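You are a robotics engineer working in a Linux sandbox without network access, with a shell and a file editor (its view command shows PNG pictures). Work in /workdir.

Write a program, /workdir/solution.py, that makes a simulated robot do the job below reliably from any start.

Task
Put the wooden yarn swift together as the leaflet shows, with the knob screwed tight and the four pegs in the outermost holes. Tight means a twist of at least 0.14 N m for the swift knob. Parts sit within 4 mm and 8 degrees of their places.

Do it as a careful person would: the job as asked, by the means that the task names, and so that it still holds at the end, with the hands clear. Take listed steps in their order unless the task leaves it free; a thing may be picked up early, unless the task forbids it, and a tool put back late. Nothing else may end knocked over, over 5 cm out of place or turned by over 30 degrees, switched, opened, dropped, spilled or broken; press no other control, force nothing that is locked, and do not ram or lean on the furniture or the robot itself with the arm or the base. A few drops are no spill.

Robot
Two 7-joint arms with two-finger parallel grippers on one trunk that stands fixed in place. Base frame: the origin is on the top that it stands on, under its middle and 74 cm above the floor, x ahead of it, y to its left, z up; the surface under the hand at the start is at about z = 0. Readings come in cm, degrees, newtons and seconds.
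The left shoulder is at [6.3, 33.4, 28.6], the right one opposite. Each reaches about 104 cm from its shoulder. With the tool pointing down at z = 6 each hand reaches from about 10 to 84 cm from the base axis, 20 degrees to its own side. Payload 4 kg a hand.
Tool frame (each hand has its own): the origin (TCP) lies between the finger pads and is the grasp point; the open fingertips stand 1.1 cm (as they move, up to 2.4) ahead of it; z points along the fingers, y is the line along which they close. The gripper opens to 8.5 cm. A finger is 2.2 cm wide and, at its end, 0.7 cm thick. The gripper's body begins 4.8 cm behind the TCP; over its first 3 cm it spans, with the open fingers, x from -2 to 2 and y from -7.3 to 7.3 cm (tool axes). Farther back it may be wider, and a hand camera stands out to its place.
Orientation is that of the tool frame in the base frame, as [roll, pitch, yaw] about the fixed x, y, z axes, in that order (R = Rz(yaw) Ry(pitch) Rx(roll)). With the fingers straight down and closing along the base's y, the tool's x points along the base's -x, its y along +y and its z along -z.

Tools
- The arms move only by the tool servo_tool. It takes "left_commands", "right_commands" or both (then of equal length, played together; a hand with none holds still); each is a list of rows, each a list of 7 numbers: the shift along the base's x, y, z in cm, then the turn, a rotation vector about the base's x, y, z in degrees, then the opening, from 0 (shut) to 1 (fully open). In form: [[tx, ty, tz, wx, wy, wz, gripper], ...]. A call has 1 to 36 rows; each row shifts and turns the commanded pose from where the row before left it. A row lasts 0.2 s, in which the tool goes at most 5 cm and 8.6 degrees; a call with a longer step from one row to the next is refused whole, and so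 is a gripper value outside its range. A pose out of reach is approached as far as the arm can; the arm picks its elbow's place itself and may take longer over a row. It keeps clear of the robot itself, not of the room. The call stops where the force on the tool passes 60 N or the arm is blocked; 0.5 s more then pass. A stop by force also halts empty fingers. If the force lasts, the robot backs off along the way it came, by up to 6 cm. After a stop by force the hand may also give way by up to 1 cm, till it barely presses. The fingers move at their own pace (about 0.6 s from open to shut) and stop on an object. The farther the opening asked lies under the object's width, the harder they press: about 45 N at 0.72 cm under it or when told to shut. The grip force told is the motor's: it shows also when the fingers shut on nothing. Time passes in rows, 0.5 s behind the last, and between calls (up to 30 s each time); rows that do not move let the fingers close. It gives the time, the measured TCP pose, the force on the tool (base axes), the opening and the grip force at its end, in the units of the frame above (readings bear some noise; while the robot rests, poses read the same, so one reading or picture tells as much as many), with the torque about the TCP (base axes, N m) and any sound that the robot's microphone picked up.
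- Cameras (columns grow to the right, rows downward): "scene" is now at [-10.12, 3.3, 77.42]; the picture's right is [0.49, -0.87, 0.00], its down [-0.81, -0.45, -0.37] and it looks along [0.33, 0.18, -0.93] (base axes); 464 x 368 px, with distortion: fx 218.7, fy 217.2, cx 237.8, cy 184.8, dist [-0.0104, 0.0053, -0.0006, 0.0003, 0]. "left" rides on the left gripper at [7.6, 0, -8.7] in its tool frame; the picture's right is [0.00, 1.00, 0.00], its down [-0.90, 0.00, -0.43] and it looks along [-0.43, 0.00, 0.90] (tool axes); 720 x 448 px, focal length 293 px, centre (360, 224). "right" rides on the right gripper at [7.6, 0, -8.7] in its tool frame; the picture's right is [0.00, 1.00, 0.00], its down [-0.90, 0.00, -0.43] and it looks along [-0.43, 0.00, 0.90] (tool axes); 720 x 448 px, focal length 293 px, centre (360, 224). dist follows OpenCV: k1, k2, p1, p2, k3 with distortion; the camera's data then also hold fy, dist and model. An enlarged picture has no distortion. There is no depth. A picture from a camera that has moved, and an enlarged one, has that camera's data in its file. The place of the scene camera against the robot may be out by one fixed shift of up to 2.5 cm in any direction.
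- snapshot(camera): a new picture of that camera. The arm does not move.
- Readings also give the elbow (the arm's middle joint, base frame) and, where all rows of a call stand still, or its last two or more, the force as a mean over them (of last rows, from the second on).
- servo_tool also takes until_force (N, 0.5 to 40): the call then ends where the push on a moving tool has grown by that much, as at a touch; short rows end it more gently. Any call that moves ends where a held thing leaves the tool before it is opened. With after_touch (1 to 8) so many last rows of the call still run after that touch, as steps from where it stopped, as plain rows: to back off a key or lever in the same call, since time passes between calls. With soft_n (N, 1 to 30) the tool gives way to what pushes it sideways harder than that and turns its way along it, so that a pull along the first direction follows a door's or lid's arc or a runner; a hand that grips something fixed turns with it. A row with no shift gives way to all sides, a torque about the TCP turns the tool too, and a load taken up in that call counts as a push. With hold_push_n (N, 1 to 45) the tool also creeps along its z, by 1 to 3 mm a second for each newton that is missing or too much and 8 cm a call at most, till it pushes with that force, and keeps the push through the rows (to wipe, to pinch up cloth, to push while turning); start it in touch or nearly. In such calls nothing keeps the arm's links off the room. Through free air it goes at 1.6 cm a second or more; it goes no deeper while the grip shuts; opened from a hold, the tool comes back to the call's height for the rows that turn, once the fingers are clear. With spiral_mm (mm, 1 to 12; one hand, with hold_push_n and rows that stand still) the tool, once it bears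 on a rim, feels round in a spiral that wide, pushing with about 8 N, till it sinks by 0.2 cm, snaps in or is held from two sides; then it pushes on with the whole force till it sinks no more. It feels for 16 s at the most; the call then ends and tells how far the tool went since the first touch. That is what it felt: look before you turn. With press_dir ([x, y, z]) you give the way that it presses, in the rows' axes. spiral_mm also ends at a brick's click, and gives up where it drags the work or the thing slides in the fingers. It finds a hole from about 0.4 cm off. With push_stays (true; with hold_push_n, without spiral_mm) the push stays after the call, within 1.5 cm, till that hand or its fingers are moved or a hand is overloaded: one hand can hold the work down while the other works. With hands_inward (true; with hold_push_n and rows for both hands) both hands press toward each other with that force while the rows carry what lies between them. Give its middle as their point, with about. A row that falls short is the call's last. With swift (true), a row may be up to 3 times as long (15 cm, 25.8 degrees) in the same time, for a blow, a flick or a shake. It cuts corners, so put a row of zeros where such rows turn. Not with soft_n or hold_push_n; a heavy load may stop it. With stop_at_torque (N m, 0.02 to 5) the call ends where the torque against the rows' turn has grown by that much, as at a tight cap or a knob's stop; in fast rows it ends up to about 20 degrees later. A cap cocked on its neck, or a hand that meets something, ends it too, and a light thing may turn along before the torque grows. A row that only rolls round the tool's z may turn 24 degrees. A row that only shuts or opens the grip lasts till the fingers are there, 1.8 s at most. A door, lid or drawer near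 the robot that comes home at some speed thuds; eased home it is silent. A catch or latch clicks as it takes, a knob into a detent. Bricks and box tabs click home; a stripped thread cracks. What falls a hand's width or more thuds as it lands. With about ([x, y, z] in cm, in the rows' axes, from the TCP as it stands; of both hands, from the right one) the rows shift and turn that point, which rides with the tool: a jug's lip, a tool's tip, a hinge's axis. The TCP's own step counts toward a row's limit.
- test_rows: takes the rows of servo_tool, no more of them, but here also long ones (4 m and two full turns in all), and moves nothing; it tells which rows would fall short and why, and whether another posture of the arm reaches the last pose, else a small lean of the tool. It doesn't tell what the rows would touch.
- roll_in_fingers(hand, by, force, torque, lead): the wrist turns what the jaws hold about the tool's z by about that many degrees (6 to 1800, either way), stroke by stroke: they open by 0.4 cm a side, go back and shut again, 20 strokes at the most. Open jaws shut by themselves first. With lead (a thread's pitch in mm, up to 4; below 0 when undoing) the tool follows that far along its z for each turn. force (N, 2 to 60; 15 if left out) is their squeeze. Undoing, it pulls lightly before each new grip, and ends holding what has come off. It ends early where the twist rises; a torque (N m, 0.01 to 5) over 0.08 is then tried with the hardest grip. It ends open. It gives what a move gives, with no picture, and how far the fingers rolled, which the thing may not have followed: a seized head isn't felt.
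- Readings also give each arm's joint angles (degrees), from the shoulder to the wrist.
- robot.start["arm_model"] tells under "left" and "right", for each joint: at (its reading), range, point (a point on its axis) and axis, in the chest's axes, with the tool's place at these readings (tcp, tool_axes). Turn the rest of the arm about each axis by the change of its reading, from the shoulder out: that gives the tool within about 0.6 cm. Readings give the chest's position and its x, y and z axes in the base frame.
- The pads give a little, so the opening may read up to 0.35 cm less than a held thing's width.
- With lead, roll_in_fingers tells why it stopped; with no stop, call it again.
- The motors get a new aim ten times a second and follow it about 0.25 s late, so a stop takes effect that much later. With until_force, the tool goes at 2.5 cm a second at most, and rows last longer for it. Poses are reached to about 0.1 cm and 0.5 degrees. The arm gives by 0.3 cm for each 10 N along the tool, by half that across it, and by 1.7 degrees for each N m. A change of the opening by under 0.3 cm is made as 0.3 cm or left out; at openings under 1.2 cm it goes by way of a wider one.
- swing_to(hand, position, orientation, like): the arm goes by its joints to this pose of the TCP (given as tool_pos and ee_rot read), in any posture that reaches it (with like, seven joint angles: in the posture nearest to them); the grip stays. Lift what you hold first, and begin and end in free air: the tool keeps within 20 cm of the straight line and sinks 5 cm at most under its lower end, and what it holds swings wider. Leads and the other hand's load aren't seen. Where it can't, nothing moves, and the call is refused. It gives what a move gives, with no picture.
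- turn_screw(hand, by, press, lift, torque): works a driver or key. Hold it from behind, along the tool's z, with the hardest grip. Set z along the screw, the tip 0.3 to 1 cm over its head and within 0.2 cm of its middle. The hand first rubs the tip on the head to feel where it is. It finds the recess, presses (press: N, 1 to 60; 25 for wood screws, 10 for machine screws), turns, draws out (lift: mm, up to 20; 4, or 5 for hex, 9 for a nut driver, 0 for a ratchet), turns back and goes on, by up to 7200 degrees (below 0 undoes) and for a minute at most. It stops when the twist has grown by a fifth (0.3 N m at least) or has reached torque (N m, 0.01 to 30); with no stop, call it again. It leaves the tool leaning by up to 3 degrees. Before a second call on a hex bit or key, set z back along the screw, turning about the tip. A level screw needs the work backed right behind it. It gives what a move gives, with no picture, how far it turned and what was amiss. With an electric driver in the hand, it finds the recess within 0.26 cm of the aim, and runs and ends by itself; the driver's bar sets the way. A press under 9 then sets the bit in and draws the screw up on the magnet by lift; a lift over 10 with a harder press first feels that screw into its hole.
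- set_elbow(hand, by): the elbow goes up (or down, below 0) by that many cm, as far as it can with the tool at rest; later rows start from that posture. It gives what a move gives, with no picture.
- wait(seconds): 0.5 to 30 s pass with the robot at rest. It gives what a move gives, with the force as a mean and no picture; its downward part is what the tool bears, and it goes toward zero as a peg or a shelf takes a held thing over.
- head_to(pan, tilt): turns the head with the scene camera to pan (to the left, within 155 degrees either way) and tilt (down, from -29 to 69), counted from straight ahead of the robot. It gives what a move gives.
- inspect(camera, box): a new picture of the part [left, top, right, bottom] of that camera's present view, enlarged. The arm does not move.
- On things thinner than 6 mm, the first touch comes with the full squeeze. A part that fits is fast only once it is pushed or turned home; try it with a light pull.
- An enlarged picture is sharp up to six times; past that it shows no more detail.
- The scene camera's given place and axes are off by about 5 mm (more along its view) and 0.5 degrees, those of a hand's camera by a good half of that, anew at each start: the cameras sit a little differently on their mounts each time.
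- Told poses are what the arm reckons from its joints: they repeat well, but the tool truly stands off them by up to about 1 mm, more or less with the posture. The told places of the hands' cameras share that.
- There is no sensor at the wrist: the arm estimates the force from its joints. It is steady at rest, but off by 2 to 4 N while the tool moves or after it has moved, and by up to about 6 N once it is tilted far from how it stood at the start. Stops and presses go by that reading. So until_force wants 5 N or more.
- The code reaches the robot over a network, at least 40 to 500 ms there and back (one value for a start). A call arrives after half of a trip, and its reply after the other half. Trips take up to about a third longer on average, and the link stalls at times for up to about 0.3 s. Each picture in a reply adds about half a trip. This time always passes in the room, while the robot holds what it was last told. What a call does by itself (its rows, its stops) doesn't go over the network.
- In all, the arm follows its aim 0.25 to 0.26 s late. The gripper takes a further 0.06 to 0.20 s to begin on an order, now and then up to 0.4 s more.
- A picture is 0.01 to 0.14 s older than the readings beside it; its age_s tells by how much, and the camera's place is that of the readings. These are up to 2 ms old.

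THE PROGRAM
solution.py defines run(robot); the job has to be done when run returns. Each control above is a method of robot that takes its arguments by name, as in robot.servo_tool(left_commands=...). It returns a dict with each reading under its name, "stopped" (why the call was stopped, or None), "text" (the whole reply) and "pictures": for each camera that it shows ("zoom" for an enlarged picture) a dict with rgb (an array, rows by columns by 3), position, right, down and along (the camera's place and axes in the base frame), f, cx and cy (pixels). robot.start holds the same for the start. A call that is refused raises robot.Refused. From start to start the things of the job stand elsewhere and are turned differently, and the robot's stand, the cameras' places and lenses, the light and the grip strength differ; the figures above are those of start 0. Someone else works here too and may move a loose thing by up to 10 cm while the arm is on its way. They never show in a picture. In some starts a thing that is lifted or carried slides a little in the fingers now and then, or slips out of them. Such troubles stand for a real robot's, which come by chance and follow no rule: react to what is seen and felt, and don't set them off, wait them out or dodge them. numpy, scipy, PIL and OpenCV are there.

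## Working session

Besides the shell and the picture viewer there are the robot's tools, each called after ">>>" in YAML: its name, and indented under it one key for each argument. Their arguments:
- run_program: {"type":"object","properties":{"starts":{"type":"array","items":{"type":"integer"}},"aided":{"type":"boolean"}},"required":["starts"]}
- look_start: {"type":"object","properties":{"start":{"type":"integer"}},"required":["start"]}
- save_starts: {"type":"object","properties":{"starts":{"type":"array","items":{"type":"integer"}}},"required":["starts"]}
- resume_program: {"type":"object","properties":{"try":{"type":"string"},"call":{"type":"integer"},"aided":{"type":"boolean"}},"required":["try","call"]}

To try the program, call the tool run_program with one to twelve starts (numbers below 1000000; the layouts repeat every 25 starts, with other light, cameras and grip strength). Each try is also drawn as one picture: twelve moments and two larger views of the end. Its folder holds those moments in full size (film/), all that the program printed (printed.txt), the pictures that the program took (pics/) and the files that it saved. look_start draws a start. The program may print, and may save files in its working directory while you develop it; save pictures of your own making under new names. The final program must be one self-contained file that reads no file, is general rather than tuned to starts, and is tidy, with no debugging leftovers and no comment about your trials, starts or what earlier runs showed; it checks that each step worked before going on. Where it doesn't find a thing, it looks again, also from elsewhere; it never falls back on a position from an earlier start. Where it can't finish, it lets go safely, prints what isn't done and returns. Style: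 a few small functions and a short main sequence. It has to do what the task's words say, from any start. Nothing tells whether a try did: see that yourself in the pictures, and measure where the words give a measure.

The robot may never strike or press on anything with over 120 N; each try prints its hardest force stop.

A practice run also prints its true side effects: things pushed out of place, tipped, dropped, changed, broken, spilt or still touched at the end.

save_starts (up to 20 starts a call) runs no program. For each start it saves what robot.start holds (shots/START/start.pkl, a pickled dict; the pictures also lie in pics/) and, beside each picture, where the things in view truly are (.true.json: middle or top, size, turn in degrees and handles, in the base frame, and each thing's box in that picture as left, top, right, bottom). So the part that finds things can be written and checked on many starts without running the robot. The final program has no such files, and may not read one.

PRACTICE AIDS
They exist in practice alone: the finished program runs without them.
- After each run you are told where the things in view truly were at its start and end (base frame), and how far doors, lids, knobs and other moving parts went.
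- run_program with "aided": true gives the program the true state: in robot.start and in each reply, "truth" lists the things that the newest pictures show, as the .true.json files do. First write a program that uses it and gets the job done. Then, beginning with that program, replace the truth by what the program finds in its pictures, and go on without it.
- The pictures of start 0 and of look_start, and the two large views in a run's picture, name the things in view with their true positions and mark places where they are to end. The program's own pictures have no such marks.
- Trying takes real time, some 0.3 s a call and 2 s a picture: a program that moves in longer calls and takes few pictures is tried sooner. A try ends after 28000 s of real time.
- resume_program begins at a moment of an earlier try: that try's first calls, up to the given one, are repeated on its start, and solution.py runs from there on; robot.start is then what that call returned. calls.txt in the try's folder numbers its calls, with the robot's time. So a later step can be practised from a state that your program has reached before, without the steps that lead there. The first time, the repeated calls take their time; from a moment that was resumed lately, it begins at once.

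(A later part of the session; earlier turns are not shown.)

>>> run_program:
  starts: [200,201,202,203,204,205,206,207,208,209,210,212]
  aided: true

```text
start 200: the program ran to its end; ended at 1135 s after 566 calls; force stops 0; side effects: none; picture: runs/043_start200/film.png
truly, at the start (base frame, cm): swift foot middle [15.5, 13.8, 3.9], turned -85.0 degrees; cross foot middle [19.3, 45.9, 1.9], turned -3.0 degrees; swift arm middle [19.7, 52.9, 1.7], turned -3.0 degrees; swift arm middle [20.1, 59.5, 1.7], turned -3.0 degrees; wooden collar middle [6.4, -12.1, 3.2], turned -91.0 degrees; nylon washer middle [7.2, -20.2, 3.2], turned -91.0 degrees; yarn peg middle [18.9, -12.4, 5.6], turned -91.0 degrees; yarn peg middle [24.4, -12.5, 5.6], turned -91.0 degrees; yarn peg middle [18.7, -20.4, 5.6], turned -91.0 degrees; yarn peg middle [24.2, -20.5, 5.6], turned -91.0 degrees; swift knob middle [12.9, -12.8, 3.0], turned -91.0 degrees; yarn swift leaflet middle [50.2, 13.5, 13.3], turned -83.0 degrees; long parts board middle [19.7, 52.5, 0.4], turned -93.0 degrees; peg rack board middle [14.8, -16.3, 1.5], turned -91.0 degrees
truly, at the end (base frame, cm): swift foot middle [18.1, 15.4, 3.9], turned -91.0 degrees; cross foot middle [18.1, 15.4, 1.1], turned -1.0 degrees; swift arm middle [18.2, 15.3, 5.8], turned -92.0 degrees; swift arm middle [18.1, 15.4, 5.8], turned -2.0 degrees; wooden collar middle [18.1, 15.4, 3.3], turned -137.0 degrees; yarn peg middle [36.2, 14.7, 10.1], turned -89.0 degrees; yarn peg middle [17.5, -2.7, 10.1], turned -106.0 degrees; yarn peg middle [0.2, 16.0, 10.1], turned -111.0 degrees; yarn peg middle [18.8, 33.3, 10.1], turned -165.0 degrees; swift knob middle [18.1, 15.4, 7.7], turned -54.0 degrees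; long parts board middle [19.7, 52.5, 0.4], turned -93.0 degrees; peg rack board middle [14.8, -16.4, 1.5], turned -91.0 degrees; yellow t-shirt middle [52.1, -42.2, -0.1], its own corners (two of the hem, then the upper outer ends) [[28.9, -25.9, 0.2], [28.9, -59.2, 0.2], [63.3, -60.4, -8.7], [63.6, -17.3, 0.3]], the middle of its top edge [72.4, -42.5, 0.2], 100% lying open
upper arm: left hand: the upper arm slipped out
knob: right hand: the knob slipped out
peg: right hand: the peg slipped out
peg: right hand: the peg slipped out
The swift is together.

start 201: the program ran to its end; ended at 1797 s after 822 calls; force stops 0; side effects: none; picture: runs/043_start201/film.png
truly, at the start (base frame, cm): 
truly, at the end (base frame, cm): swift foot middle [17.6, 15.7, 3.9], turned -93.0 degrees; cross foot middle [17.6, 15.7, 1.1], turned -3.0 degrees; swift arm middle [17.6, 15.8, 5.8], turned -94.0 degrees; swift arm middle [17.6, 15.8, 5.8], turned -4.0 degrees; yarn peg middle [-0.4, 17.1, 10.1], turned -107.0 degrees; yarn peg middle [27.5, 10.6, 0.8], turned 71.0 degrees; yarn peg middle [32.2, 0.3, 0.8], turned -165.0 degrees; yarn peg middle [18.8, 33.8, 10.1], turned 173.0 degrees; swift knob middle [17.6, 15.7, 7.7], turned -63.0 degrees; long parts board middle [18.3, 52.2, 0.4], turned -89.0 degrees; peg rack board middle [16.7, -15.2, 1.5], turned -81.0 degrees; yellow t-shirt middle [52.1, -42.2, -0.1], its own corners (two of the hem, then the upper outer ends) [[29.0, -25.8, 0.2], [29.0, -59.2, 0.2], [63.4, -60.4, -8.7], [63.6, -17.3, 0.3]], the middle of its top edge [72.4, -42.5, 0.2], 100% lying open
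washer: right hand: the washer slipped out
knob: right hand: the knob slipped out
peg: right hand: the peg slipped out
peg: right hand: the peg slipped out
peg: no peg is seen where it can be gripped
peg: the hole is out of reach
peg: the hole is out of reach
peg: the hole is out of reach
peg: the hole is out of reach
Stopped: the peg is not in its place. Not done: peg, peg

start 202: the program ran to its end; ended at 1607 s after 888 calls; force stops 0; side effects: none; picture: runs/043_start202/film.png
truly, at the start (base frame, cm): swift foot middle [17.0, 16.9, 3.9], turned -84.0 degrees; cross foot middle [19.3, 46.3, 1.9], turned -4.0 degrees; swift arm middle [19.8, 53.3, 1.7], turned -4.0 degrees; swift arm middle [20.2, 59.9, 1.7], turned -4.0 degrees; wooden collar middle [7.6, -12.9, 3.2], turned -87.0 degrees; nylon washer middle [9.0, -20.8, 3.2], turned -87.0 degrees; yarn peg middle [20.1, -12.3, 5.6], turned -87.0 degrees; yarn peg middle [25.6, -12.1, 5.6], turned -87.0 degrees; yarn peg middle [20.5, -20.3, 5.6], turned -87.0 degrees; yarn peg middle [26.0, -20.1, 5.6], turned -87.0 degrees; swift knob middle [14.2, -13.1, 3.0], turned -87.0 degrees; yarn swift leaflet middle [51.9, 18.3, 13.3], turned -85.0 degrees; long parts board middle [19.7, 52.9, 0.4], turned -94.0 degrees; peg rack board middle [16.3, -16.5, 1.5], turned -87.0 degrees
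truly, at the end (base frame, cm): swift foot middle [17.7, 15.6, 3.9], turned -91.0 degrees; cross foot middle [17.7, 15.6, 1.1], turned -2.0 degrees; swift arm middle [17.7, 15.6, 5.8], turned -91.0 degrees; swift arm middle [17.7, 15.6, 5.8], turned -1.0 degrees; yarn peg middle [-0.3, 15.9, 10.1], turned -108.0 degrees; yarn peg middle [18.0, 33.6, 10.1], turned 167.0 degrees; yarn peg middle [20.8, -27.4, 1.8], turned 44.0 degrees; yarn peg middle [40.1, -3.9, 0.8], turned -38.0 degrees; swift knob middle [17.7, 15.6, 7.7], turned -160.0 degrees; long parts board middle [19.7, 52.9, 0.4], turned -94.0 degrees; peg rack board middle [16.2, -16.5, 1.5], turned -87.0 degrees; yellow t-shirt middle [52.1, -42.2, -0.1], its own corners (two of the hem, then the upper outer ends) [[28.9, -25.9, 0.2], [28.9, -59.2, 0.2], [63.3, -60.4, -8.7], [63.6, -17.3, 0.3]], the middle of its top edge [72.4, -42.5, 0.2], 100% lying open
upper arm: left hand: the upper arm slipped out
knob: right hand: the knob slipped out
knob: the knob did not lie the right way up
knob: the knob did not lie the right way up
peg: right hand: the peg slipped out
peg: right hand: the peg slipped out
peg: there is no room to lay the fallen peg down
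peg: there is no room to lay the fallen peg down
peg: there is no room to lay the fallen peg down
peg: there is no room to lay the fallen peg down
peg: there is no room to lay the fallen peg down
Stopped: the peg is not in its place. Not done: peg, peg

start 203: the program ran to its end; ended at 1119 s after 626 calls; force stops 0; side effects: none; picture: runs/043_start203/film.png
truly, at the start (base frame, cm): swift foot middle [16.0, 13.0, 3.9], turned -92.0 degrees; cross foot middle [21.2, 45.7, 1.9], turned 11.0 degrees; swift arm middle [19.9, 52.6, 1.7], turned 11.0 degrees; swift arm middle [18.7, 59.1, 1.7], turned 11.0 degrees; wooden collar middle [6.3, -13.9, 3.2], turned -86.0 degrees; nylon washer middle [7.9, -21.8, 3.2], turned -86.0 degrees; yarn peg middle [18.8, -12.9, 5.6], turned -86.0 degrees; yarn peg middle [24.3, -12.5, 5.6], turned -86.0 degrees; yarn peg middle [19.4, -20.9, 5.6], turned -86.0 degrees; yarn peg middle [24.9, -20.5, 5.6], turned -86.0 degrees; swift knob middle [12.8, -13.9, 3.0], turned -86.0 degrees; yarn swift leaflet middle [52.6, 15.0, 13.3], turned -85.0 degrees; peg rack board middle [15.1, -17.2, 1.5], turned -86.0 degrees
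truly, at the end (base frame, cm): swift foot middle [17.7, 15.7, 3.9], turned -92.0 degrees; cross foot middle [17.6, 15.7, 1.1], turned -2.0 degrees; swift arm middle [17.7, 15.8, 5.8], turned -92.0 degrees; swift arm middle [17.7, 15.8, 5.8], turned -3.0 degrees; yarn peg middle [18.4, 33.8, 10.1], turned 171.0 degrees; yarn peg middle [-0.3, 16.6, 10.1], turned -108.0 degrees; yarn peg middle [17.0, -2.2, 10.1], turned -164.0 degrees; yarn peg middle [35.7, 15.0, 10.1], turned 103.0 degrees; swift knob middle [17.7, 15.7, 7.7], turned 65.0 degrees; long parts board middle [20.0, 52.2, 0.4], turned -79.0 degrees; peg rack board middle [15.1, -17.2, 1.5], turned -86.0 degrees; yellow t-shirt middle [52.1, -42.2, -0.1], its own corners (two of the hem, then the upper outer ends) [[28.9, -25.9, 0.2], [28.9, -59.2, 0.2], [63.3, -60.4, -8.7], [63.6, -17.3, 0.3]], the middle of its top edge [72.4, -42.5, 0.2], 100% lying open
washer: right hand: the washer slipped out
knob: right hand: the knob slipped out
peg: right hand: the peg slipped out
peg: right hand: the peg slipped out
The swift is together.

start 204: the program ran to its end; ended at 2047 s after 459 calls; force stops 0; side effects: none; picture: runs/043_start204/film.png
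truly, at the start (base frame, cm): swift foot middle [15.6, 14.3, 3.9], turned -82.0 degrees; cross foot middle [18.1, 44.8, 1.9], turned 5.0 degrees; swift arm middle [17.4, 51.7, 1.7], turned 5.0 degrees; swift arm middle [16.9, 58.3, 1.7], turned 5.0 degrees; wooden collar middle [8.6, -10.6, 3.2], turned -87.0 degrees; nylon washer middle [10.0, -18.5, 3.2], turned -87.0 degrees; yarn peg middle [21.1, -9.9, 5.6], turned -87.0 degrees; yarn peg middle [26.6, -9.6, 5.6], turned -87.0 degrees; yarn peg middle [21.5, -17.9, 5.6], turned -87.0 degrees; yarn peg middle [27.0, -17.6, 5.6], turned -87.0 degrees; swift knob middle [15.1, -10.7, 3.0], turned -87.0 degrees; yarn swift leaflet middle [49.5, 15.7, 13.3], turned -95.0 degrees; peg rack board middle [17.3, -14.1, 1.5], turned -87.0 degrees; long parts board middle [17.5, 51.3, 0.4], turned -85.0 degrees
truly, at the end (base frame, cm): swift foot middle [19.0, 14.5, 3.9], turned -90.0 degrees; cross foot middle [19.0, 14.5, 1.1], turned 0.0 degrees; swift arm middle [19.0, 14.5, 5.8], turned -112.0 degrees; swift arm middle [19.0, 14.5, 5.8], turned -22.0 degrees; wooden collar middle [19.0, 14.5, 3.3], turned 15.0 degrees; yarn peg middle [21.1, -9.9, 5.6], turned -87.0 degrees; yarn peg middle [26.6, -9.6, 5.6], turned -87.0 degrees; yarn peg middle [21.5, -17.9, 5.6], turned -87.0 degrees; yarn peg middle [27.0, -17.6, 5.6], turned -87.0 degrees; swift knob middle [19.0, 14.5, 7.6], turned 80.0 degrees; long parts board middle [17.5, 51.3, 0.4], turned -85.0 degrees; peg rack board middle [17.3, -14.1, 1.5], turned -87.0 degrees; yellow t-shirt middle [52.1, -42.2, -0.1], its own corners (two of the hem, then the upper outer ends) [[28.9, -25.9, 0.2], [28.9, -59.2, 0.2], [63.3, -60.4, -8.7], [63.6, -17.3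, 0.3]], the middle of its top edge [72.4, -42.5, 0.2], 100% lying open
collar: right hand: the collar slipped out
knob: right hand: the knob slipped out
knob: the grip shut on nothing
knob: the grip shut on nothing
knob: the grip shut on nothing
knob: it does not get tight
Stopped: the knob is not in its place. Not done: knob, peg, peg, peg, peg

start 205: the program ran to its end; ended at 635 s after 411 calls; force stops 1, the hardest at 60 N; side effects: none; picture: runs/043_start205/film.png
truly, at the start (base frame, cm): swift foot middle [16.9, 14.0, 3.9], turned -73.0 degrees; cross foot middle [19.3, 46.1, 1.9], turned -3.0 degrees; swift arm middle [19.8, 53.1, 1.7], turned -3.0 degrees; swift arm middle [20.1, 59.6, 1.7], turned -3.0 degrees; wooden collar middle [5.8, -13.1, 3.2], turned -82.0 degrees; nylon washer middle [7.9, -20.8, 3.2], turned -82.0 degrees; yarn peg middle [18.1, -11.2, 5.6], turned -82.0 degrees; yarn peg middle [23.6, -10.4, 5.6], turned -82.0 degrees; yarn peg middle [19.3, -19.2, 5.6], turned -82.0 degrees; yarn peg middle [24.7, -18.4, 5.6], turned -82.0 degrees; swift knob middle [12.3, -12.6, 3.0], turned -82.0 degrees; long parts board middle [19.7, 52.7, 0.4], turned -93.0 degrees; yarn swift leaflet middle [50.1, 17.7, 13.3], turned -88.0 degrees; peg rack board middle [14.8, -15.8, 1.5], turned -82.0 degrees
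truly, at the end (base frame, cm): 
swift foot: the swift foot is not where it was expected
swift foot: the swift foot is not where it was expected
washer: right hand: the washer slipped out
washer: the fingers missed the washer
washer: the fingers missed the washer
washer: right hand: stopped in row 1 (right hand): the held thing left the tool; the commanded pose is now the measured one
washer: right hand: stopped in row 1 (right hand): the force on the tool passed its limit at 60 N (the readings are from after the stop); the commanded pose is now the measured one
Stopped: the washer is not in its place. Not done: washer, lower arm, upper arm, knob, peg, peg, peg, peg

start 206: the program ran to its end; ended at 840 s after 489 calls; force stops 0; side effects: none; picture: runs/043_start206/film.png
truly, at the start (base frame, cm): swift foot middle [16.3, 18.5, 3.9], turned -91.0 degrees; cross foot middle [18.5, 44.5, 1.9], turned 5.0 degrees; swift arm middle [17.8, 51.5, 1.7], turned 5.0 degrees; swift arm middle [17.2, 58.1, 1.7], turned 5.0 degrees; wooden collar middle [7.9, -11.8, 3.2], turned -95.0 degrees; nylon washer middle [8.3, -19.8, 3.2], turned -95.0 degrees; yarn peg middle [20.4, -12.8, 5.6], turned -95.0 degrees; yarn peg middle [25.9, -13.3, 5.6], turned -95.0 degrees; yarn peg middle [19.7, -20.8, 5.6], turned -95.0 degrees; yarn peg middle [25.2, -21.2, 5.6], turned -95.0 degrees; swift knob middle [14.4, -12.8, 3.0], turned -95.0 degrees; yarn swift leaflet middle [53.2, 14.4, 13.3], turned -94.0 degrees; yellow t-shirt middle [52.1, -42.2, -0.1], its own corners (two of the hem, then the upper outer ends) [[28.9, -25.9, 0.2], [28.9, -59.2, 0.2], [63.3, -60.4, -8.7], [63.6, -17.3, 0.3]], the middle of its top edge [72.4, -42.5, 0.2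], 100% lying open
truly, at the end (base frame, cm): swift foot middle [18.2, 15.5, 3.9], turned -90.0 degrees; cross foot middle [18.1, 15.5, 1.1], turned 0.0 degrees; swift arm middle [18.2, 15.5, 5.8], turned -90.0 degrees; swift arm middle [18.2, 15.5, 5.8], turned 0.0 degrees; nylon washer middle [18.1, 15.5, 4.6], turned -139.0 degrees; yarn peg middle [20.4, -12.8, 5.6], turned -95.0 degrees; yarn peg middle [25.9, -13.3, 5.6], turned -95.0 degrees; yarn peg middle [19.7, -20.8, 5.6], turned -95.0 degrees; yarn peg middle [25.2, -21.2, 5.6], turned -95.0 degrees; swift knob middle [31.7, 1.6, 1.5], turned -162.0 degrees; long parts board middle [17.9, 51.1, 0.4], turned -85.0 degrees; peg rack board middle [16.1, -16.5, 1.5], turned -95.0 degrees; yellow t-shirt middle [52.1, -42.2, -0.1], its own corners (two of the hem, then the upper outer ends) [[28.9, -25.9, 0.2], [28.9, -59.2, 0.2], [63.3, -60.4, -8.7], [63.6, -17.3, 0.3]], the middle of its top edge [72.4, -42.5, 0.2], 100% lying open
lower arm: left hand: the lower arm slipped out
knob: right hand: the knob slipped out
knob: the knob did not lie the right way up
knob: no knob is seen where it can be gripped
knob: no knob is seen where it can be gripped
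knob: the knob is not where it was expected
Stopped: the knob is not in its place. Not done: knob, peg, peg, peg, peg

start 207: the program ran to its end; ended at 1095 s after 480 calls; force stops 0; side effects: none; picture: runs/043_start207/film.png
truly, at the start (base frame, cm): swift foot middle [16.7, 15.1, 3.9], turned -80.0 degrees; cross foot middle [19.2, 42.0, 1.9], turned -1.0 degrees; swift arm middle [19.3, 49.0, 1.7], turned -1.0 degrees; swift arm middle [19.3, 55.6, 1.7], turned -1.0 degrees; wooden collar middle [6.5, -10.2, 3.2], turned -94.0 degrees; nylon washer middle [6.9, -18.3, 3.2], turned -94.0 degrees; yarn peg middle [19.0, -11.1, 5.6], turned -94.0 degrees; yarn peg middle [24.4, -11.5, 5.6], turned -94.0 degrees; yarn peg middle [18.4, -19.1, 5.6], turned -94.0 degrees; yarn peg middle [23.9, -19.4, 5.6], turned -94.0 degrees; swift knob middle [12.9, -11.2, 3.0], turned -94.0 degrees; yarn swift leaflet middle [48.9, 13.4, 13.3], turned -106.0 degrees; peg rack board middle [14.7, -14.8, 1.5], turned -94.0 degrees; long parts board middle [19.3, 48.6, 0.4], turned -91.0 degrees
truly, at the end (base frame, cm): swift foot middle [17.7, 15.5, 3.9], turned -92.0 degrees; cross foot middle [17.7, 15.5, 1.1], turned -3.0 degrees; swift arm middle [17.7, 15.5, 5.8], turned -91.0 degrees; swift arm middle [17.7, 15.5, 5.8], turned -1.0 degrees; yarn peg middle [17.9, 33.5, 10.1], turned 175.0 degrees; yarn peg middle [24.4, -11.2, 5.6], turned -94.0 degrees; yarn peg middle [25.6, 3.2, 0.8], turned 162.0 degrees; yarn peg middle [22.9, -2.6, 0.8], turned 26.0 degrees; swift knob middle [17.7, 15.5, 7.7], turned 148.0 degrees; long parts board middle [19.3, 48.6, 0.4], turned -91.0 degrees; yarn swift leaflet middle [48.9, 13.4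, 13.3], turned -106.0 degrees
lower arm: left hand: the lower arm slipped out
knob: right hand: the knob slipped out
peg: right hand: the peg slipped out
peg: right hand: the peg slipped out
peg: right hand: out of reach
Stopped: right hand: out of reach. Not done: peg, peg, peg, peg

start 208: the program ran to its end; ended at 2288 s after 862 calls; force stops 0; side effects: none; picture: runs/043_start208/film.png
truly, at the start (base frame, cm): swift foot middle [16.4, 13.1, 3.9], turned -94.0 degrees; cross foot middle [19.9, 46.3, 1.9], turned 1.0 degrees; swift arm middle [19.7, 53.3, 1.7], turned 1.0 degrees; swift arm middle [19.6, 59.9, 1.7], turned 1.0 degrees; wooden collar middle [6.1, -14.5, 3.2], turned -80.0 degrees; nylon washer middle [8.5, -22.3, 3.2], turned -80.0 degrees; yarn peg middle [18.4, -12.4, 5.6], turned -80.0 degrees; yarn peg middle [23.8, -11.5, 5.6], turned -80.0 degrees; yarn peg middle [19.8, -20.3, 5.6], turned -80.0 degrees; yarn peg middle [25.2, -19.3, 5.6], turned -80.0 degrees; swift knob middle [12.6, -13.9, 3.0], turned -80.0 degrees; yarn swift leaflet middle [51.4, 18.9, 13.3], turned -81.0 degrees; peg rack board middle [15.2, -17.0, 1.5], turned -80.0 degrees; yellow t-shirt middle [52.1, -42.2, -0.1], its own corners (two of the hem, then the upper outer ends) [[29.0, -25.8, 0.2], [29.0, -59.2, 0.2], [63.4, -60.4, -8.7], [63.6, -17.3, 0.3]], the middle of its top edge [72.4, -42.5, 0.2], 100% lying open; long parts board middle [19.7, 52.9, 0.4], turned -89.0 degrees
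truly, at the end (base frame, cm): swift foot middle [17.4, 15.4, 3.9], turned -92.0 degrees; cross foot middle [17.4, 15.4, 1.1], turned -2.0 degrees; swift arm middle [17.4, 15.4, 5.8], turned -93.0 degrees; swift arm middle [17.4, 15.4, 5.8], turned -3.0 degrees; wooden collar middle [17.4, 15.4, 3.3], turned -161.0 degrees; nylon washer middle [17.4, 15.4, 4.6], turned -144.0 degrees; yarn peg middle [18.4, 33.3, 10.1], turned 175.0 degrees; yarn peg middle [-0.6, 16.3, 10.1], turned -107.0 degrees; yarn peg middle [22.5, 0.4, 0.8], turned -175.0 degrees; yarn peg middle [35.4, 14.5, 10.1], turned 45.0 degrees; swift knob middle [17.4, 15.4, 7.7], turned -62.0 degrees; long parts board middle [19.7, 52.9, 0.4], turned -89.0 degrees; peg rack board middle [15.1, -16.9, 1.5], turned -80.0 degrees; yellow t-shirt middle [52.1, -42.2, -0.1], its own corners (two of the hem, then the upper outer ends) [[29.0, -25.8, 0.2], [29.0, -59.2, 0.2], [63.4, -60.4, -8.7], [63.6, -17.3, 0.3]], the middle of its top edge [72.4, -42.5, 0.2], 100% lying open
cross foot: left hand: the cross foot slipped out
lower arm: left hand: the lower arm slipped out
knob: right hand: the knob slipped out
peg: right hand: the peg slipped out
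peg: right hand: the peg slipped out
peg: no peg is seen where it can be gripped
peg: no peg is seen where it can be gripped
peg: no peg is seen where it can be gripped
peg: no peg is seen where it can be gripped
peg: no peg is seen where it can be gripped
Stopped: the peg is not in its place. Not done: peg

start 209: the program ran to its end; ended at 1159 s after 534 calls; force stops 0; side effects: none; picture: runs/043_start209/film.png
truly, at the start (base frame, cm): swift foot middle [15.9, 17.9, 3.9], turned -93.0 degrees; cross foot middle [19.6, 43.4, 1.9], turned 2.0 degrees; swift arm middle [19.3, 50.4, 1.7], turned 2.0 degrees; swift arm middle [19.1, 57.0, 1.7], turned 2.0 degrees; wooden collar middle [9.0, -9.6, 3.2], turned -95.0 degrees; nylon washer middle [9.3, -17.7, 3.2], turned -95.0 degrees; yarn peg middle [21.5, -10.7, 5.6], turned -95.0 degrees; yarn peg middle [26.9, -11.2, 5.6], turned -95.0 degrees; yarn peg middle [20.8, -18.7, 5.6], turned -95.0 degrees; yarn peg middle [26.2, -19.1, 5.6], turned -95.0 degrees; swift knob middle [15.4, -10.7, 3.0], turned -95.0 degrees; yarn swift leaflet middle [53.6, 13.4, 13.3], turned -79.0 degrees; peg rack board middle [17.1, -14.3, 1.5], turned -95.0 degrees; long parts board middle [19.4, 50.0, 0.4], turned -88.0 degrees
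truly, at the end (base frame, cm): swift foot middle [18.2, 15.7, 3.9], turned -90.0 degrees; cross foot middle [18.1, 15.7, 1.1], turned 0.0 degrees; swift arm middle [18.2, 15.7, 5.8], turned -90.0 degrees; swift arm middle [18.1, 15.7, 5.8], turned 0.0 degrees; nylon washer middle [18.2, 15.7, 4.6], turned -138.0 degrees; yarn peg middle [21.5, -10.7, 5.6], turned -95.0 degrees; yarn peg middle [26.9, -11.2, 5.6], turned -95.0 degrees; yarn peg middle [20.8, -18.7, 5.6], turned -95.0 degrees; yarn peg middle [26.2, -19.1, 5.6], turned -95.0 degrees; swift knob middle [22.4, 10.9, 0.9], turned -74.0 degrees; long parts board middle [19.4, 50.0, 0.4], turned -88.0 degrees; peg rack board middle [17.1, -14.3, 1.5], turned -95.0 degrees; yellow t-shirt middle [52.1, -42.2, -0.1], its own corners (two of the hem, then the upper outer ends) [[28.9, -25.9, 0.2], [28.9, -59.2, 0.2], [63.3, -60.4, -8.7], [63.6, -17.3, 0.3]], the middle of its top edge [72.4, -42.5, 0.2], 100% lying open
upper arm: left hand: the upper arm slipped out
knob: right hand: the knob slipped out
knob: no knob is seen where it can be gripped
knob: no knob is seen where it can be gripped
knob: no knob is seen where it can be gripped
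knob: no knob is seen where it can be gripped
Stopped: the knob is not in its place. Not done: knob, peg, peg, peg, peg

start 210: the program ran to its end; ended at 1288 s after 678 calls; force stops 0; side effects: none; picture: runs/043_start210/film.png
truly, at the start (base frame, cm): swift foot middle [15.4, 16.2, 3.9], turned -86.0 degrees; cross foot middle [18.7, 43.9, 1.9], turned 1.0 degrees; swift arm middle [18.7, 50.9, 1.7], turned 1.0 degrees; swift arm middle [18.6, 57.5, 1.7], turned 1.0 degrees; wooden collar middle [7.5, -10.9, 3.2], turned -91.0 degrees; nylon washer middle [8.3, -18.9, 3.2], turned -91.0 degrees; yarn peg middle [20.0, -11.1, 5.6], turned -91.0 degrees; yarn peg middle [25.5, -11.2, 5.6], turned -91.0 degrees; yarn peg middle [19.8, -19.1, 5.6], turned -91.0 degrees; yarn peg middle [25.3, -19.2, 5.6], turned -91.0 degrees; swift knob middle [14.0, -11.5, 3.0], turned -91.0 degrees; yarn swift leaflet middle [48.6, 16.8, 13.3], turned -85.0 degrees; long parts board middle [18.7, 50.5, 0.4], turned -89.0 degrees; peg rack board middle [15.9, -15.1, 1.5], turned -91.0 degrees; yellow t-shirt middle [52.1, -42.2, -0.1], its own corners (two of the hem, then the upper outer ends) [[28.9, -25.9, 0.2], [28.9, -59.2, 0.2], [63.3, -60.4, -8.7], [63.6, -17.3, 0.3]], the middle of its top edge [72.4, -42.5, 0.2], 100% lying open
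truly, at the end (base frame, cm): swift foot middle [17.8, 15.2, 3.9], turned -92.0 degrees; cross foot middle [17.8, 15.2, 1.1], turned -2.0 degrees; swift arm middle [17.8, 15.2, 5.8], turned -93.0 degrees; swift arm middle [17.8, 15.2, 5.8], turned -3.0 degrees; yarn peg middle [16.9, -2.9, 10.1], turned 108.0 degrees; yarn peg middle [-0.2, 16.1, 10.1], turned -107.0 degrees; yarn peg middle [18.6, 33.1, 10.1], turned 164.0 degrees; yarn peg middle [35.7, 14.3, 10.1], turned -119.0 degrees; swift knob middle [17.8, 15.2, 7.7], turned -72.0 degrees; long parts board middle [18.7, 50.5, 0.4], turned -89.0 degrees; peg rack board middle [15.9, -15.1, 1.5], turned -91.0 degrees; yellow t-shirt middle [52.1, -42.2, -0.1], its own corners (two of the hem, then the upper outer ends) [[28.9, -25.9, 0.2], [28.9, -59.2, 0.2], [63.3, -60.4, -8.7], [63.6, -17.3, 0.3]], the middle of its top edge [72.4, -42.5, 0.2], 100% lying open
lower arm: left hand: the lower arm slipped out
knob: right hand: the knob slipped out
knob: the knob did not lie the right way up
peg: right hand: the peg slipped out
peg: right hand: the peg slipped out
The swift is together.

start 212: the program ran to its end; ended at 496 s after 304 calls; force stops 0; side effects: none; picture: runs/043_start212/film.png
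truly, at the start (base frame, cm): swift foot middle [16.3, 14.7, 3.9], turned -92.0 degrees; cross foot middle [19.2, 44.1, 1.9], turned 2.0 degrees; swift arm middle [18.9, 51.0, 1.7], turned 2.0 degrees; swift arm middle [18.7, 57.6, 1.7], turned 2.0 degrees; wooden collar middle [10.3, -8.3, 3.2], turned -103.0 degrees; nylon washer middle [9.5, -16.3, 3.2], turned -103.0 degrees; yarn peg middle [22.5, -11.1, 5.6], turned -103.0 degrees; yarn peg middle [27.8, -12.3, 5.6], turned -103.0 degrees; yarn peg middle [20.7, -18.9, 5.6], turned -103.0 degrees; yarn peg middle [26.1, -20.1, 5.6], turned -103.0 degrees; swift knob middle [16.5, -10.2, 3.0], turned -103.0 degrees; yarn swift leaflet middle [52.7, 13.7, 13.3], turned -77.0 degrees; peg rack board middle [17.7, -14.1, 1.5], turned -103.0 degrees; long parts board middle [19.0, 50.6, 0.4], turned -88.0 degrees
truly, at the end (base frame, cm): swift foot middle [17.6, 15.5, 3.9], turned -90.0 degrees; cross foot middle [17.6, 15.4, 1.1], turned 0.0 degrees; swift arm middle [17.6, 15.5, 6.1], turned -86.0 degrees; swift arm middle [32.5, 45.0, 2.9], turned 31.0 degrees; nylon washer middle [17.6, 15.5, 4.9], turned -148.0 degrees; yarn peg middle [22.5, -11.1, 5.6], turned -103.0 degrees; yarn peg middle [27.8, -12.3, 5.6], turned -103.0 degrees; yarn peg middle [20.7, -18.9, 5.6], turned -103.0 degrees; yarn peg middle [26.1, -20.1, 5.6], turned -103.0 degrees; swift knob middle [16.5, -10.2, 3.0], turned -103.0 degrees; long parts board middle [18.9, 50.6, 0.4], turned -88.0 degrees; peg rack board middle [17.7, -14.1, 1.5], turned -103.0 degrees; yellow t-shirt middle [52.1, -42.2, -0.1], its own corners (two of the hem, then the upper outer ends) [[29.0, -25.8, 0.2], [29.0, -59.2, 0.2], [63.4, -60.4, -8.7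], [63.6, -17.3, 0.3]], the middle of its top edge [72.4, -42.5, 0.2], 100% lying open
lower arm: left hand: the lower arm slipped out
upper arm: left hand: the upper arm slipped out
Stopped: the swift is nowhere to be seen. Not done: upper arm, knob, peg, peg, peg, peg
```

```bash
cd /workdir; ls; wc -l src/*.py; cat build.sh; cat sm.sh dig.sh lg.sh cut.sh res.sh; ls runs | tail -30
```

```text
__pycache__
build.sh
cut.sh
dev.py
dig.sh
e.py
ed.py
exp.py
kin.py
lg.sh
lib0.py
mem.py
mkres.py
mont.py
pics
reg.py
reg2.py
res.sh
resume.py
runs
shots
sm.sh
solution.py
src
src_old1
src_old2
src_old3
src_old4
start0
stress.py
t1.py
t10.py
t2.py
t3.py
t4.py
t5.py
t6.py
t7.py
t8.py
t9.py
   84 src/a_base.py
   28 src/a_dev.py
  119 src/b_view.py
  329 src/c_shapes.py
  190 src/d_hand.py
   55 src/e_plan.py
  533 src/f_job.py
 1338 total
#!/bin/bash
cd /workdir
if [ "$1" = final ]; then cat src/*.py | grep -v '# DEV$' | cat -s | python3 -c "
import sys,re
s=sys.stdin.read()
s=re.sub(r'\n\n(?=(def |class |@dataclass|# -----))','\n\n\n',s)
print(s.rstrip())" > solution.py
else cat src/*.py $1 > solution.py; fi
python3 -m py_compile solution.py
#!/bin/bash
# compact digest of runs
for r in "$@"; do echo "--- $r"; ./dig.sh $r | grep -vE "^== |peg aim|unreach" | sed -E 's/   (grip|pecks|left|proud|peg depth|knob touch|roll) /\1 /; s/ fitting_grips 0.5//; s/_grips//; s/heading //; s/lean //; s/the twist.*/OK/; s/ tilt .*//; s/peg depth ([0-9.]+).*/d \1/; s/knob touch.* ([0-9.]+) *\]/t \1/; s/pecks /k/; s/left ([-0-9])/l\1/; s/proud /p/' | tr '\n' ' ' | sed 's/grip /| /g'; echo; done
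#!/bin/bash
grep -E "^==|TROUBLE|NOT SEATED|pecks|GAVE|DROPPING|proud|^   left |peg (aim|depth)|   roll|knob touch|   grip |unreach${2:+|$2}" /workdir/runs/$1/log.txt | cut -c1-${3:-170}
#!/bin/bash
# log without weak fits and overlays
grep -vE "^      \(ov|proposals" /workdir/runs/$1/log.txt | grep -vE "refind .* tilt [0-9.]+ (-?0\.[0-3][0-9]?|0\.4[0-4]?) \[" | sed -E 's/the force on the tool changed by.*/TOUCH/; s/ z \[.*//; s/F \[[^]]*\] //; s/  +/ /g' | cut -c1-${2:-150}
#!/bin/bash
# call numbers at which each step begins
python3 - "$1" <<'P'
import sys,re
L=open(f'/workdir/runs/{sys.argv[1]}/log.txt').read().split('\n'); C=[l.split() for l in open(f'/workdir/runs/{sys.argv[1]}/calls.txt') if l[0].isdigit()]
t=0
for l in L:
    m=re.match(r'      \. \w \w+ (\S+)',l)
    if m: t=float(m[1])
    if l.startswith('== '): print(l,[c[0] for c in C if abs(float(c[1])-t)<.06][:1],t)
P
#!/bin/bash
cd /workdir; (python3 mkres.py "$1" "$2"; cat resume.py exp.py) > e.py; head -1 e.py; ./build.sh e.py
039_start100
039_start101
039_start102
039_start103
040_start104
040_start105
040_start106
040_start107
040_start108
040_start109
040_start110
040_start111
040_start112
040_start125
040_start126
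040_start127
041_start110
042_start110
043_start200
043_start201
043_start202
043_start203
043_start204
043_start205
043_start206
043_start207
043_start208
043_start209
043_start210
043_start212
```

```bash
cd /workdir; cat src/a_base.py src/a_dev.py src/b_view.py
```

```text
"""Puts the tabletop yarn swift together.  Lengths are in cm, angles in degrees, all in the base frame."""
import re
from contextlib import suppress
from dataclasses import dataclass
from functools import lru_cache

import cv2
import numpy as np
from scipy.ndimage import grey_erosion
from scipy.optimize import least_squares
from scipy.spatial.transform import Rotation

UP = np.array([0., 0., 1.])


class Trouble(Exception):
    """A step did not go as it should."""


def toward(heading):
    return np.array([np.cos(np.radians(heading)), np.sin(np.radians(heading)), 0.])


def bearing(vector):
    return np.degrees(np.arctan2(vector[1], vector[0]))


def wrap(angle, period=360):
    return (angle + period / 2) % period - period / 2


def at_height(point, z):
    return np.array([point[0], point[1], z], float)


def turn(rotvec):
    return Rotation.from_rotvec(rotvec, degrees=True).as_matrix()


def attitude(heading, lean):
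    """The tool pointing down, its wrist leaning toward the heading and its camera on the far side."""
    return turn([0, 0, heading]) @ turn([0, lean, 0]) @ np.diag([-1., 1., -1.])


@dataclass
class Pose:
    at: np.ndarray
    axes: np.ndarray

    def place(self, points):
        return self.at + np.asarray(points, float) @ self.axes.T

    def local(self, points):
        return (np.asarray(points, float) - self.at) @ self.axes

    def __matmul__(self, other):
        return Pose(self.place(other.at), self.axes @ other.axes)

    def inverse(self):
        return Pose(self.local(np.zeros(3)), self.axes.T)

    def shifted(self, by):
        return Pose(self.at + by, self.axes)

    def turned(self, rotvec):
        """Turned about its own axes."""
        return Pose(self.at, self.axes @ turn(rotvec))

    @property
    def yaw(self):
        return bearing(self.axes[:, 0])

    @property
    def tilt(self):
        return np.degrees(np.arccos(np.clip(self.axes[2, 2], -1, 1)))


def spin_between(start, end):
    return Rotation.from_matrix(end.axes @ start.axes.T).as_rotvec(degrees=True)


def level(at, yaw=0.):
    return Pose(np.array(at, float), turn([0, 0, yaw]))


LOG = open('log.txt', 'w') if 'NOLOG' not in globals() else None  # DEV
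np.set_printoptions(precision=2, suppress=True, linewidth=220)  # DEV
TRUTH = []  # DEV
def note(*a): LOG and print(*a, file=LOG, flush=True)  # DEV
def trail(h, tag=''): note('      .', h.side[0], tag[:5], h.reply['clock'], h.reading('tool_pos'), 'q', np.rint(h.reading('joint angles')), 'F', h.reading('wrist_force'), 'w', h.reading('width'), h.reply['stopped'] or '', *[(k, v) for k, v in h.reply.items() if 'out of' in k or 'sound' in k or 'hear' in k])  # DEV
def watch(r): TRUTH[:] = r.get('truth') or []; return r  # DEV
def true(name, pose): ts = [t for t in TRUTH if name.split()[-1] in t['name']]; return '' if not ts else '| true %s yaw %s tilt %s z %s' % tuple(min(ts, key=lambda t: np.linalg.norm(pose.at[:2] - t['centre'][:2]))[k] for k in ('centre', 'yaw', 'tilt', 'foot_top_z'))  # DEV
def tell(tag, part, pose, *a): note(tag, part.name, pose.at, 'yaw %.1f tilt %.1f' % (pose.yaw, pose.tilt), *[np.round(v, 2) for v in a], true(part.name, pose))  # DEV
SHOTS = []  # DEV
def overlay(part, views, guess, slack, pose):  # DEV
    if LOG is None: return  # DEV
    import pickle  # DEV
    n = len(SHOTS); SHOTS.append(0); ims = []  # DEV
    for view in views:  # DEV
        im = np.ascontiguousarray(view.picture['rgb'][..., ::-1]); ims.append(im)  # DEV
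        for p in view.pixel(pose.place(part.edges(pose.local(view.eye))[:, :3])):  # DEV
            if abs(p).max() < 3000: cv2.circle(im, tuple(np.int32(np.rint(p * 16)).tolist()), 10, (255, 255, 0), -1, cv2.LINE_AA, 4)  # DEV
    cv2.imwrite('ov%03d.jpg' % n, np.vstack([cv2.resize(im, (720, 448)) for im in ims])); note('      (ov%03d)' % n)  # DEV
    pickle.dump((part.name, [({**v.picture, 'rgb': cv2.imencode('.jpg', v.picture['rgb'], [1, 97])[1]}, v.mount, v.cast) for v in views], guess.at, guess.axes, slack, pose.at, pose.axes, list(TRUTH)), open('ov%03d.pkl' % n, 'wb'))  # DEV
DROPS = {}  # part name -> rows of carrying after which the fingers open  # DEV
def drop_hook(hand, rows):  # DEV
    if hand.load is None or hand.load.name not in DROPS: return rows  # DEV
    n = DROPS[hand.load.name].pop(0)  # DEV
    if n >= len(rows): DROPS[hand.load.name].insert(0, n - len(rows)); return rows  # DEV
    if not DROPS[hand.load.name]: del DROPS[hand.load.name]  # DEV
    note('   DROPPING', hand.load.name); g = min(1, (hand.reading('width') + 1.) / 8.5)  # DEV
    return rows[:n] + [r[:6] + [float(g)] for r in (rows[n:n + 2] + [[0.] * 7] * 3)] + [[0.] * 7] * 5  # DEV

# ---------------------------------------------------------------- pictures

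CAMERA = Pose(np.array([7.64, 0, -8.7]), turn([0, -25.47, 0]) @ turn([0, 0, 90]))

OPEN_FINGER = np.array([(0, 448), (0, 405), (70, 360), (130, 355), (228, 266), (258, 266), (264, 320), (222, 405),
                        (232, 440), (285, 420), (360, 420), (360, 448)])


class View:
    """A hand camera's picture; `mount` corrects the told place and axes, `cast` the colours."""

    def __init__(self, picture, mount, cast):
        self.picture, self.cast = picture, cast  # DEV
        self.tint = np.float32(tint(picture) - cast)
        self.f, self.middle = picture['f'], np.array([picture['cx'], picture['cy']])
        axes = Rotation.from_matrix(np.column_stack([picture[k] for k in ('right', 'down', 'along')])).as_matrix()
        self.told = Pose(np.array(picture['position']), axes)
        self.tool = self.told @ CAMERA.inverse()
        self.remount(mount)

    def remount(self, mount):
        self.mount = mount  # DEV
        self.eye, self.axes = self.told.place(mount[:3]), self.told.axes @ turn(mount[3:])

    def without_fingers(self):
        """Blanks the wide-open fingers in a whole picture."""
        for outline in (OPEN_FINGER, OPEN_FINGER * [-1, 1] + [720, 0]):
            cv2.fillPoly(self.tint, [np.int32(outline)], (np.nan,) * 3)
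        return self

    def pixel(self, points):
        d = (np.asarray(points, float) - self.eye) @ self.axes
        return self.middle + self.f * d[..., :2] / np.maximum(d[..., 2:], 1e-3)

    def on_level(self, pixels, z):
        xy = (np.asarray(pixels, float) - self.middle) / self.f
        ray = np.concatenate([xy, np.ones_like(xy[..., :1])], -1) @ self.axes.T
        return self.eye + ray * (z - self.eye[2]) / ray[..., 2:]

    def colours(self, points):
        """The colours at a 2-D array of points; NaN outside the picture."""
        return self.sample(self.pixel(points))

    def sample(self, pixels):
        return cv2.remap(self.tint, np.float32(pixels), None, cv2.INTER_LINEAR, borderValue=(np.nan,) * 3)


def grid(centre, half, step):
    """A level square of points round the centre, indexed [x, y]."""
    ticks = np.arange(-round(half / step), round(half / step) + 1) * step
    x, y = np.meshgrid(ticks, ticks, indexing='ij')
    return np.asarray(centre, float) + np.stack([x, y, 0 * x], -1)


def tint(picture):
    """Each pixel's lightness, redness and yellowness, as logarithms."""
    r, g, b = np.moveaxis(np.asarray(picture['rgb'], np.float32) + 8, -1, 0)
    return np.log(np.dstack([(r + g + b) / 3, r / g, g / b]))


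def colour_cast(pictures):
    """What to take off the tints so that the green mat gets its known colour."""
    tints = np.concatenate([tint(p)[::4, ::4].reshape(-1, 3) for p in pictures])
    return np.median(tints[tints[:, 1] < -.1], 0) - [0, -.35, .17]


def looks(tints, colour):
    light, red, yellow = np.moveaxis(tints, -1, 0)
    grey = (np.abs(red) < .2) & (yellow < .12)
    return {'any': np.isfinite(light),
            'green': red < -.18,
            'red': red > .28,
            'tan': (red > -.15) & (red < .28) & (yellow > .1) & (yellow < .55) & (light > -.6),
            'brass': (red > 0) & (yellow > .6),
            'white': grey & (light > -.15),
            'black': grey & (light < .3)}[colour]


def mat_matches(first, second, step=.08, patch=18, reach=12):
    """Pairs of pixels in two views that show the same spot of the mat."""
    points = grid(at_height((first.eye + second.eye) / 2, 0), 26, step)
    flats = [view.colours(points) for view in (first, second)]
    clear = cv2.morphologyEx(np.uint8(looks(flats[0], 'green') & looks(flats[1], 'green')), cv2.MORPH_CLOSE, np.ones((5, 5)))
    clear = cv2.erode(clear, np.ones((2 * (patch + reach) + 1,) * 2), borderValue=0)
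    a, b = (np.nan_to_num(flat[..., 0]) for flat in flats)
    a, b = (cv2.GaussianBlur(m, None, 1.) - cv2.GaussianBlur(m, None, 5.) for m in (a, b))
    pairs = []
    for i, j in np.argwhere(clear[::25, ::25]) * 25:
        wide = patch + reach
        score = cv2.matchTemplate(b[i - wide:i + wide + 1, j - wide:j + wide + 1],
                                  a[i - patch:i + patch + 1, j - patch:j + patch + 1], cv2.TM_CCOEFF_NORMED)
        u, v = np.unravel_index(score.argmax(), score.shape)
        if score[u, v] > .6 and 0 < u < 2 * reach and 0 < v < 2 * reach:
            shift = [u - reach + summit(*score[u - 1:u + 2, v]), v - reach + summit(*score[u, v - 1:v + 2]), 0]
            pairs.append([first.pixel(points[i, j]), second.pixel(points[i, j] + step * np.array(shift))])
    return np.reshape(pairs, (-1, 2, 2))


def summit(before, peak, after):
    """Where a parabola through three evenly spaced values peaks, counted from the middle one."""
    return (after - before) / np.maximum(2 * (2 * peak - before - after), 1e-6)


def calibrate(views):
    """The mount correction that makes the mat's pattern agree between the views."""
    matches = [(a, b, mat_matches(a, b)) for i, a in enumerate(views) for b in views[:i]]

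    def misfit(mount):
        for view in views:
            view.remount(mount)
        gaps = [(a.on_level(p[:, 0], 0) - b.on_level(p[:, 1], 0))[:, :2].ravel() for a, b, p in matches]
        return np.concatenate(gaps + [.1 * mount])

    fit = least_squares(misfit, np.zeros(6), loss='soft_l1', f_scale=.05)
    misfit(fit.x)
    calibrate.debug = (np.median(np.abs(fit.fun)), [len(p) for _, _, p in matches])  # DEV
    return fit.x
```

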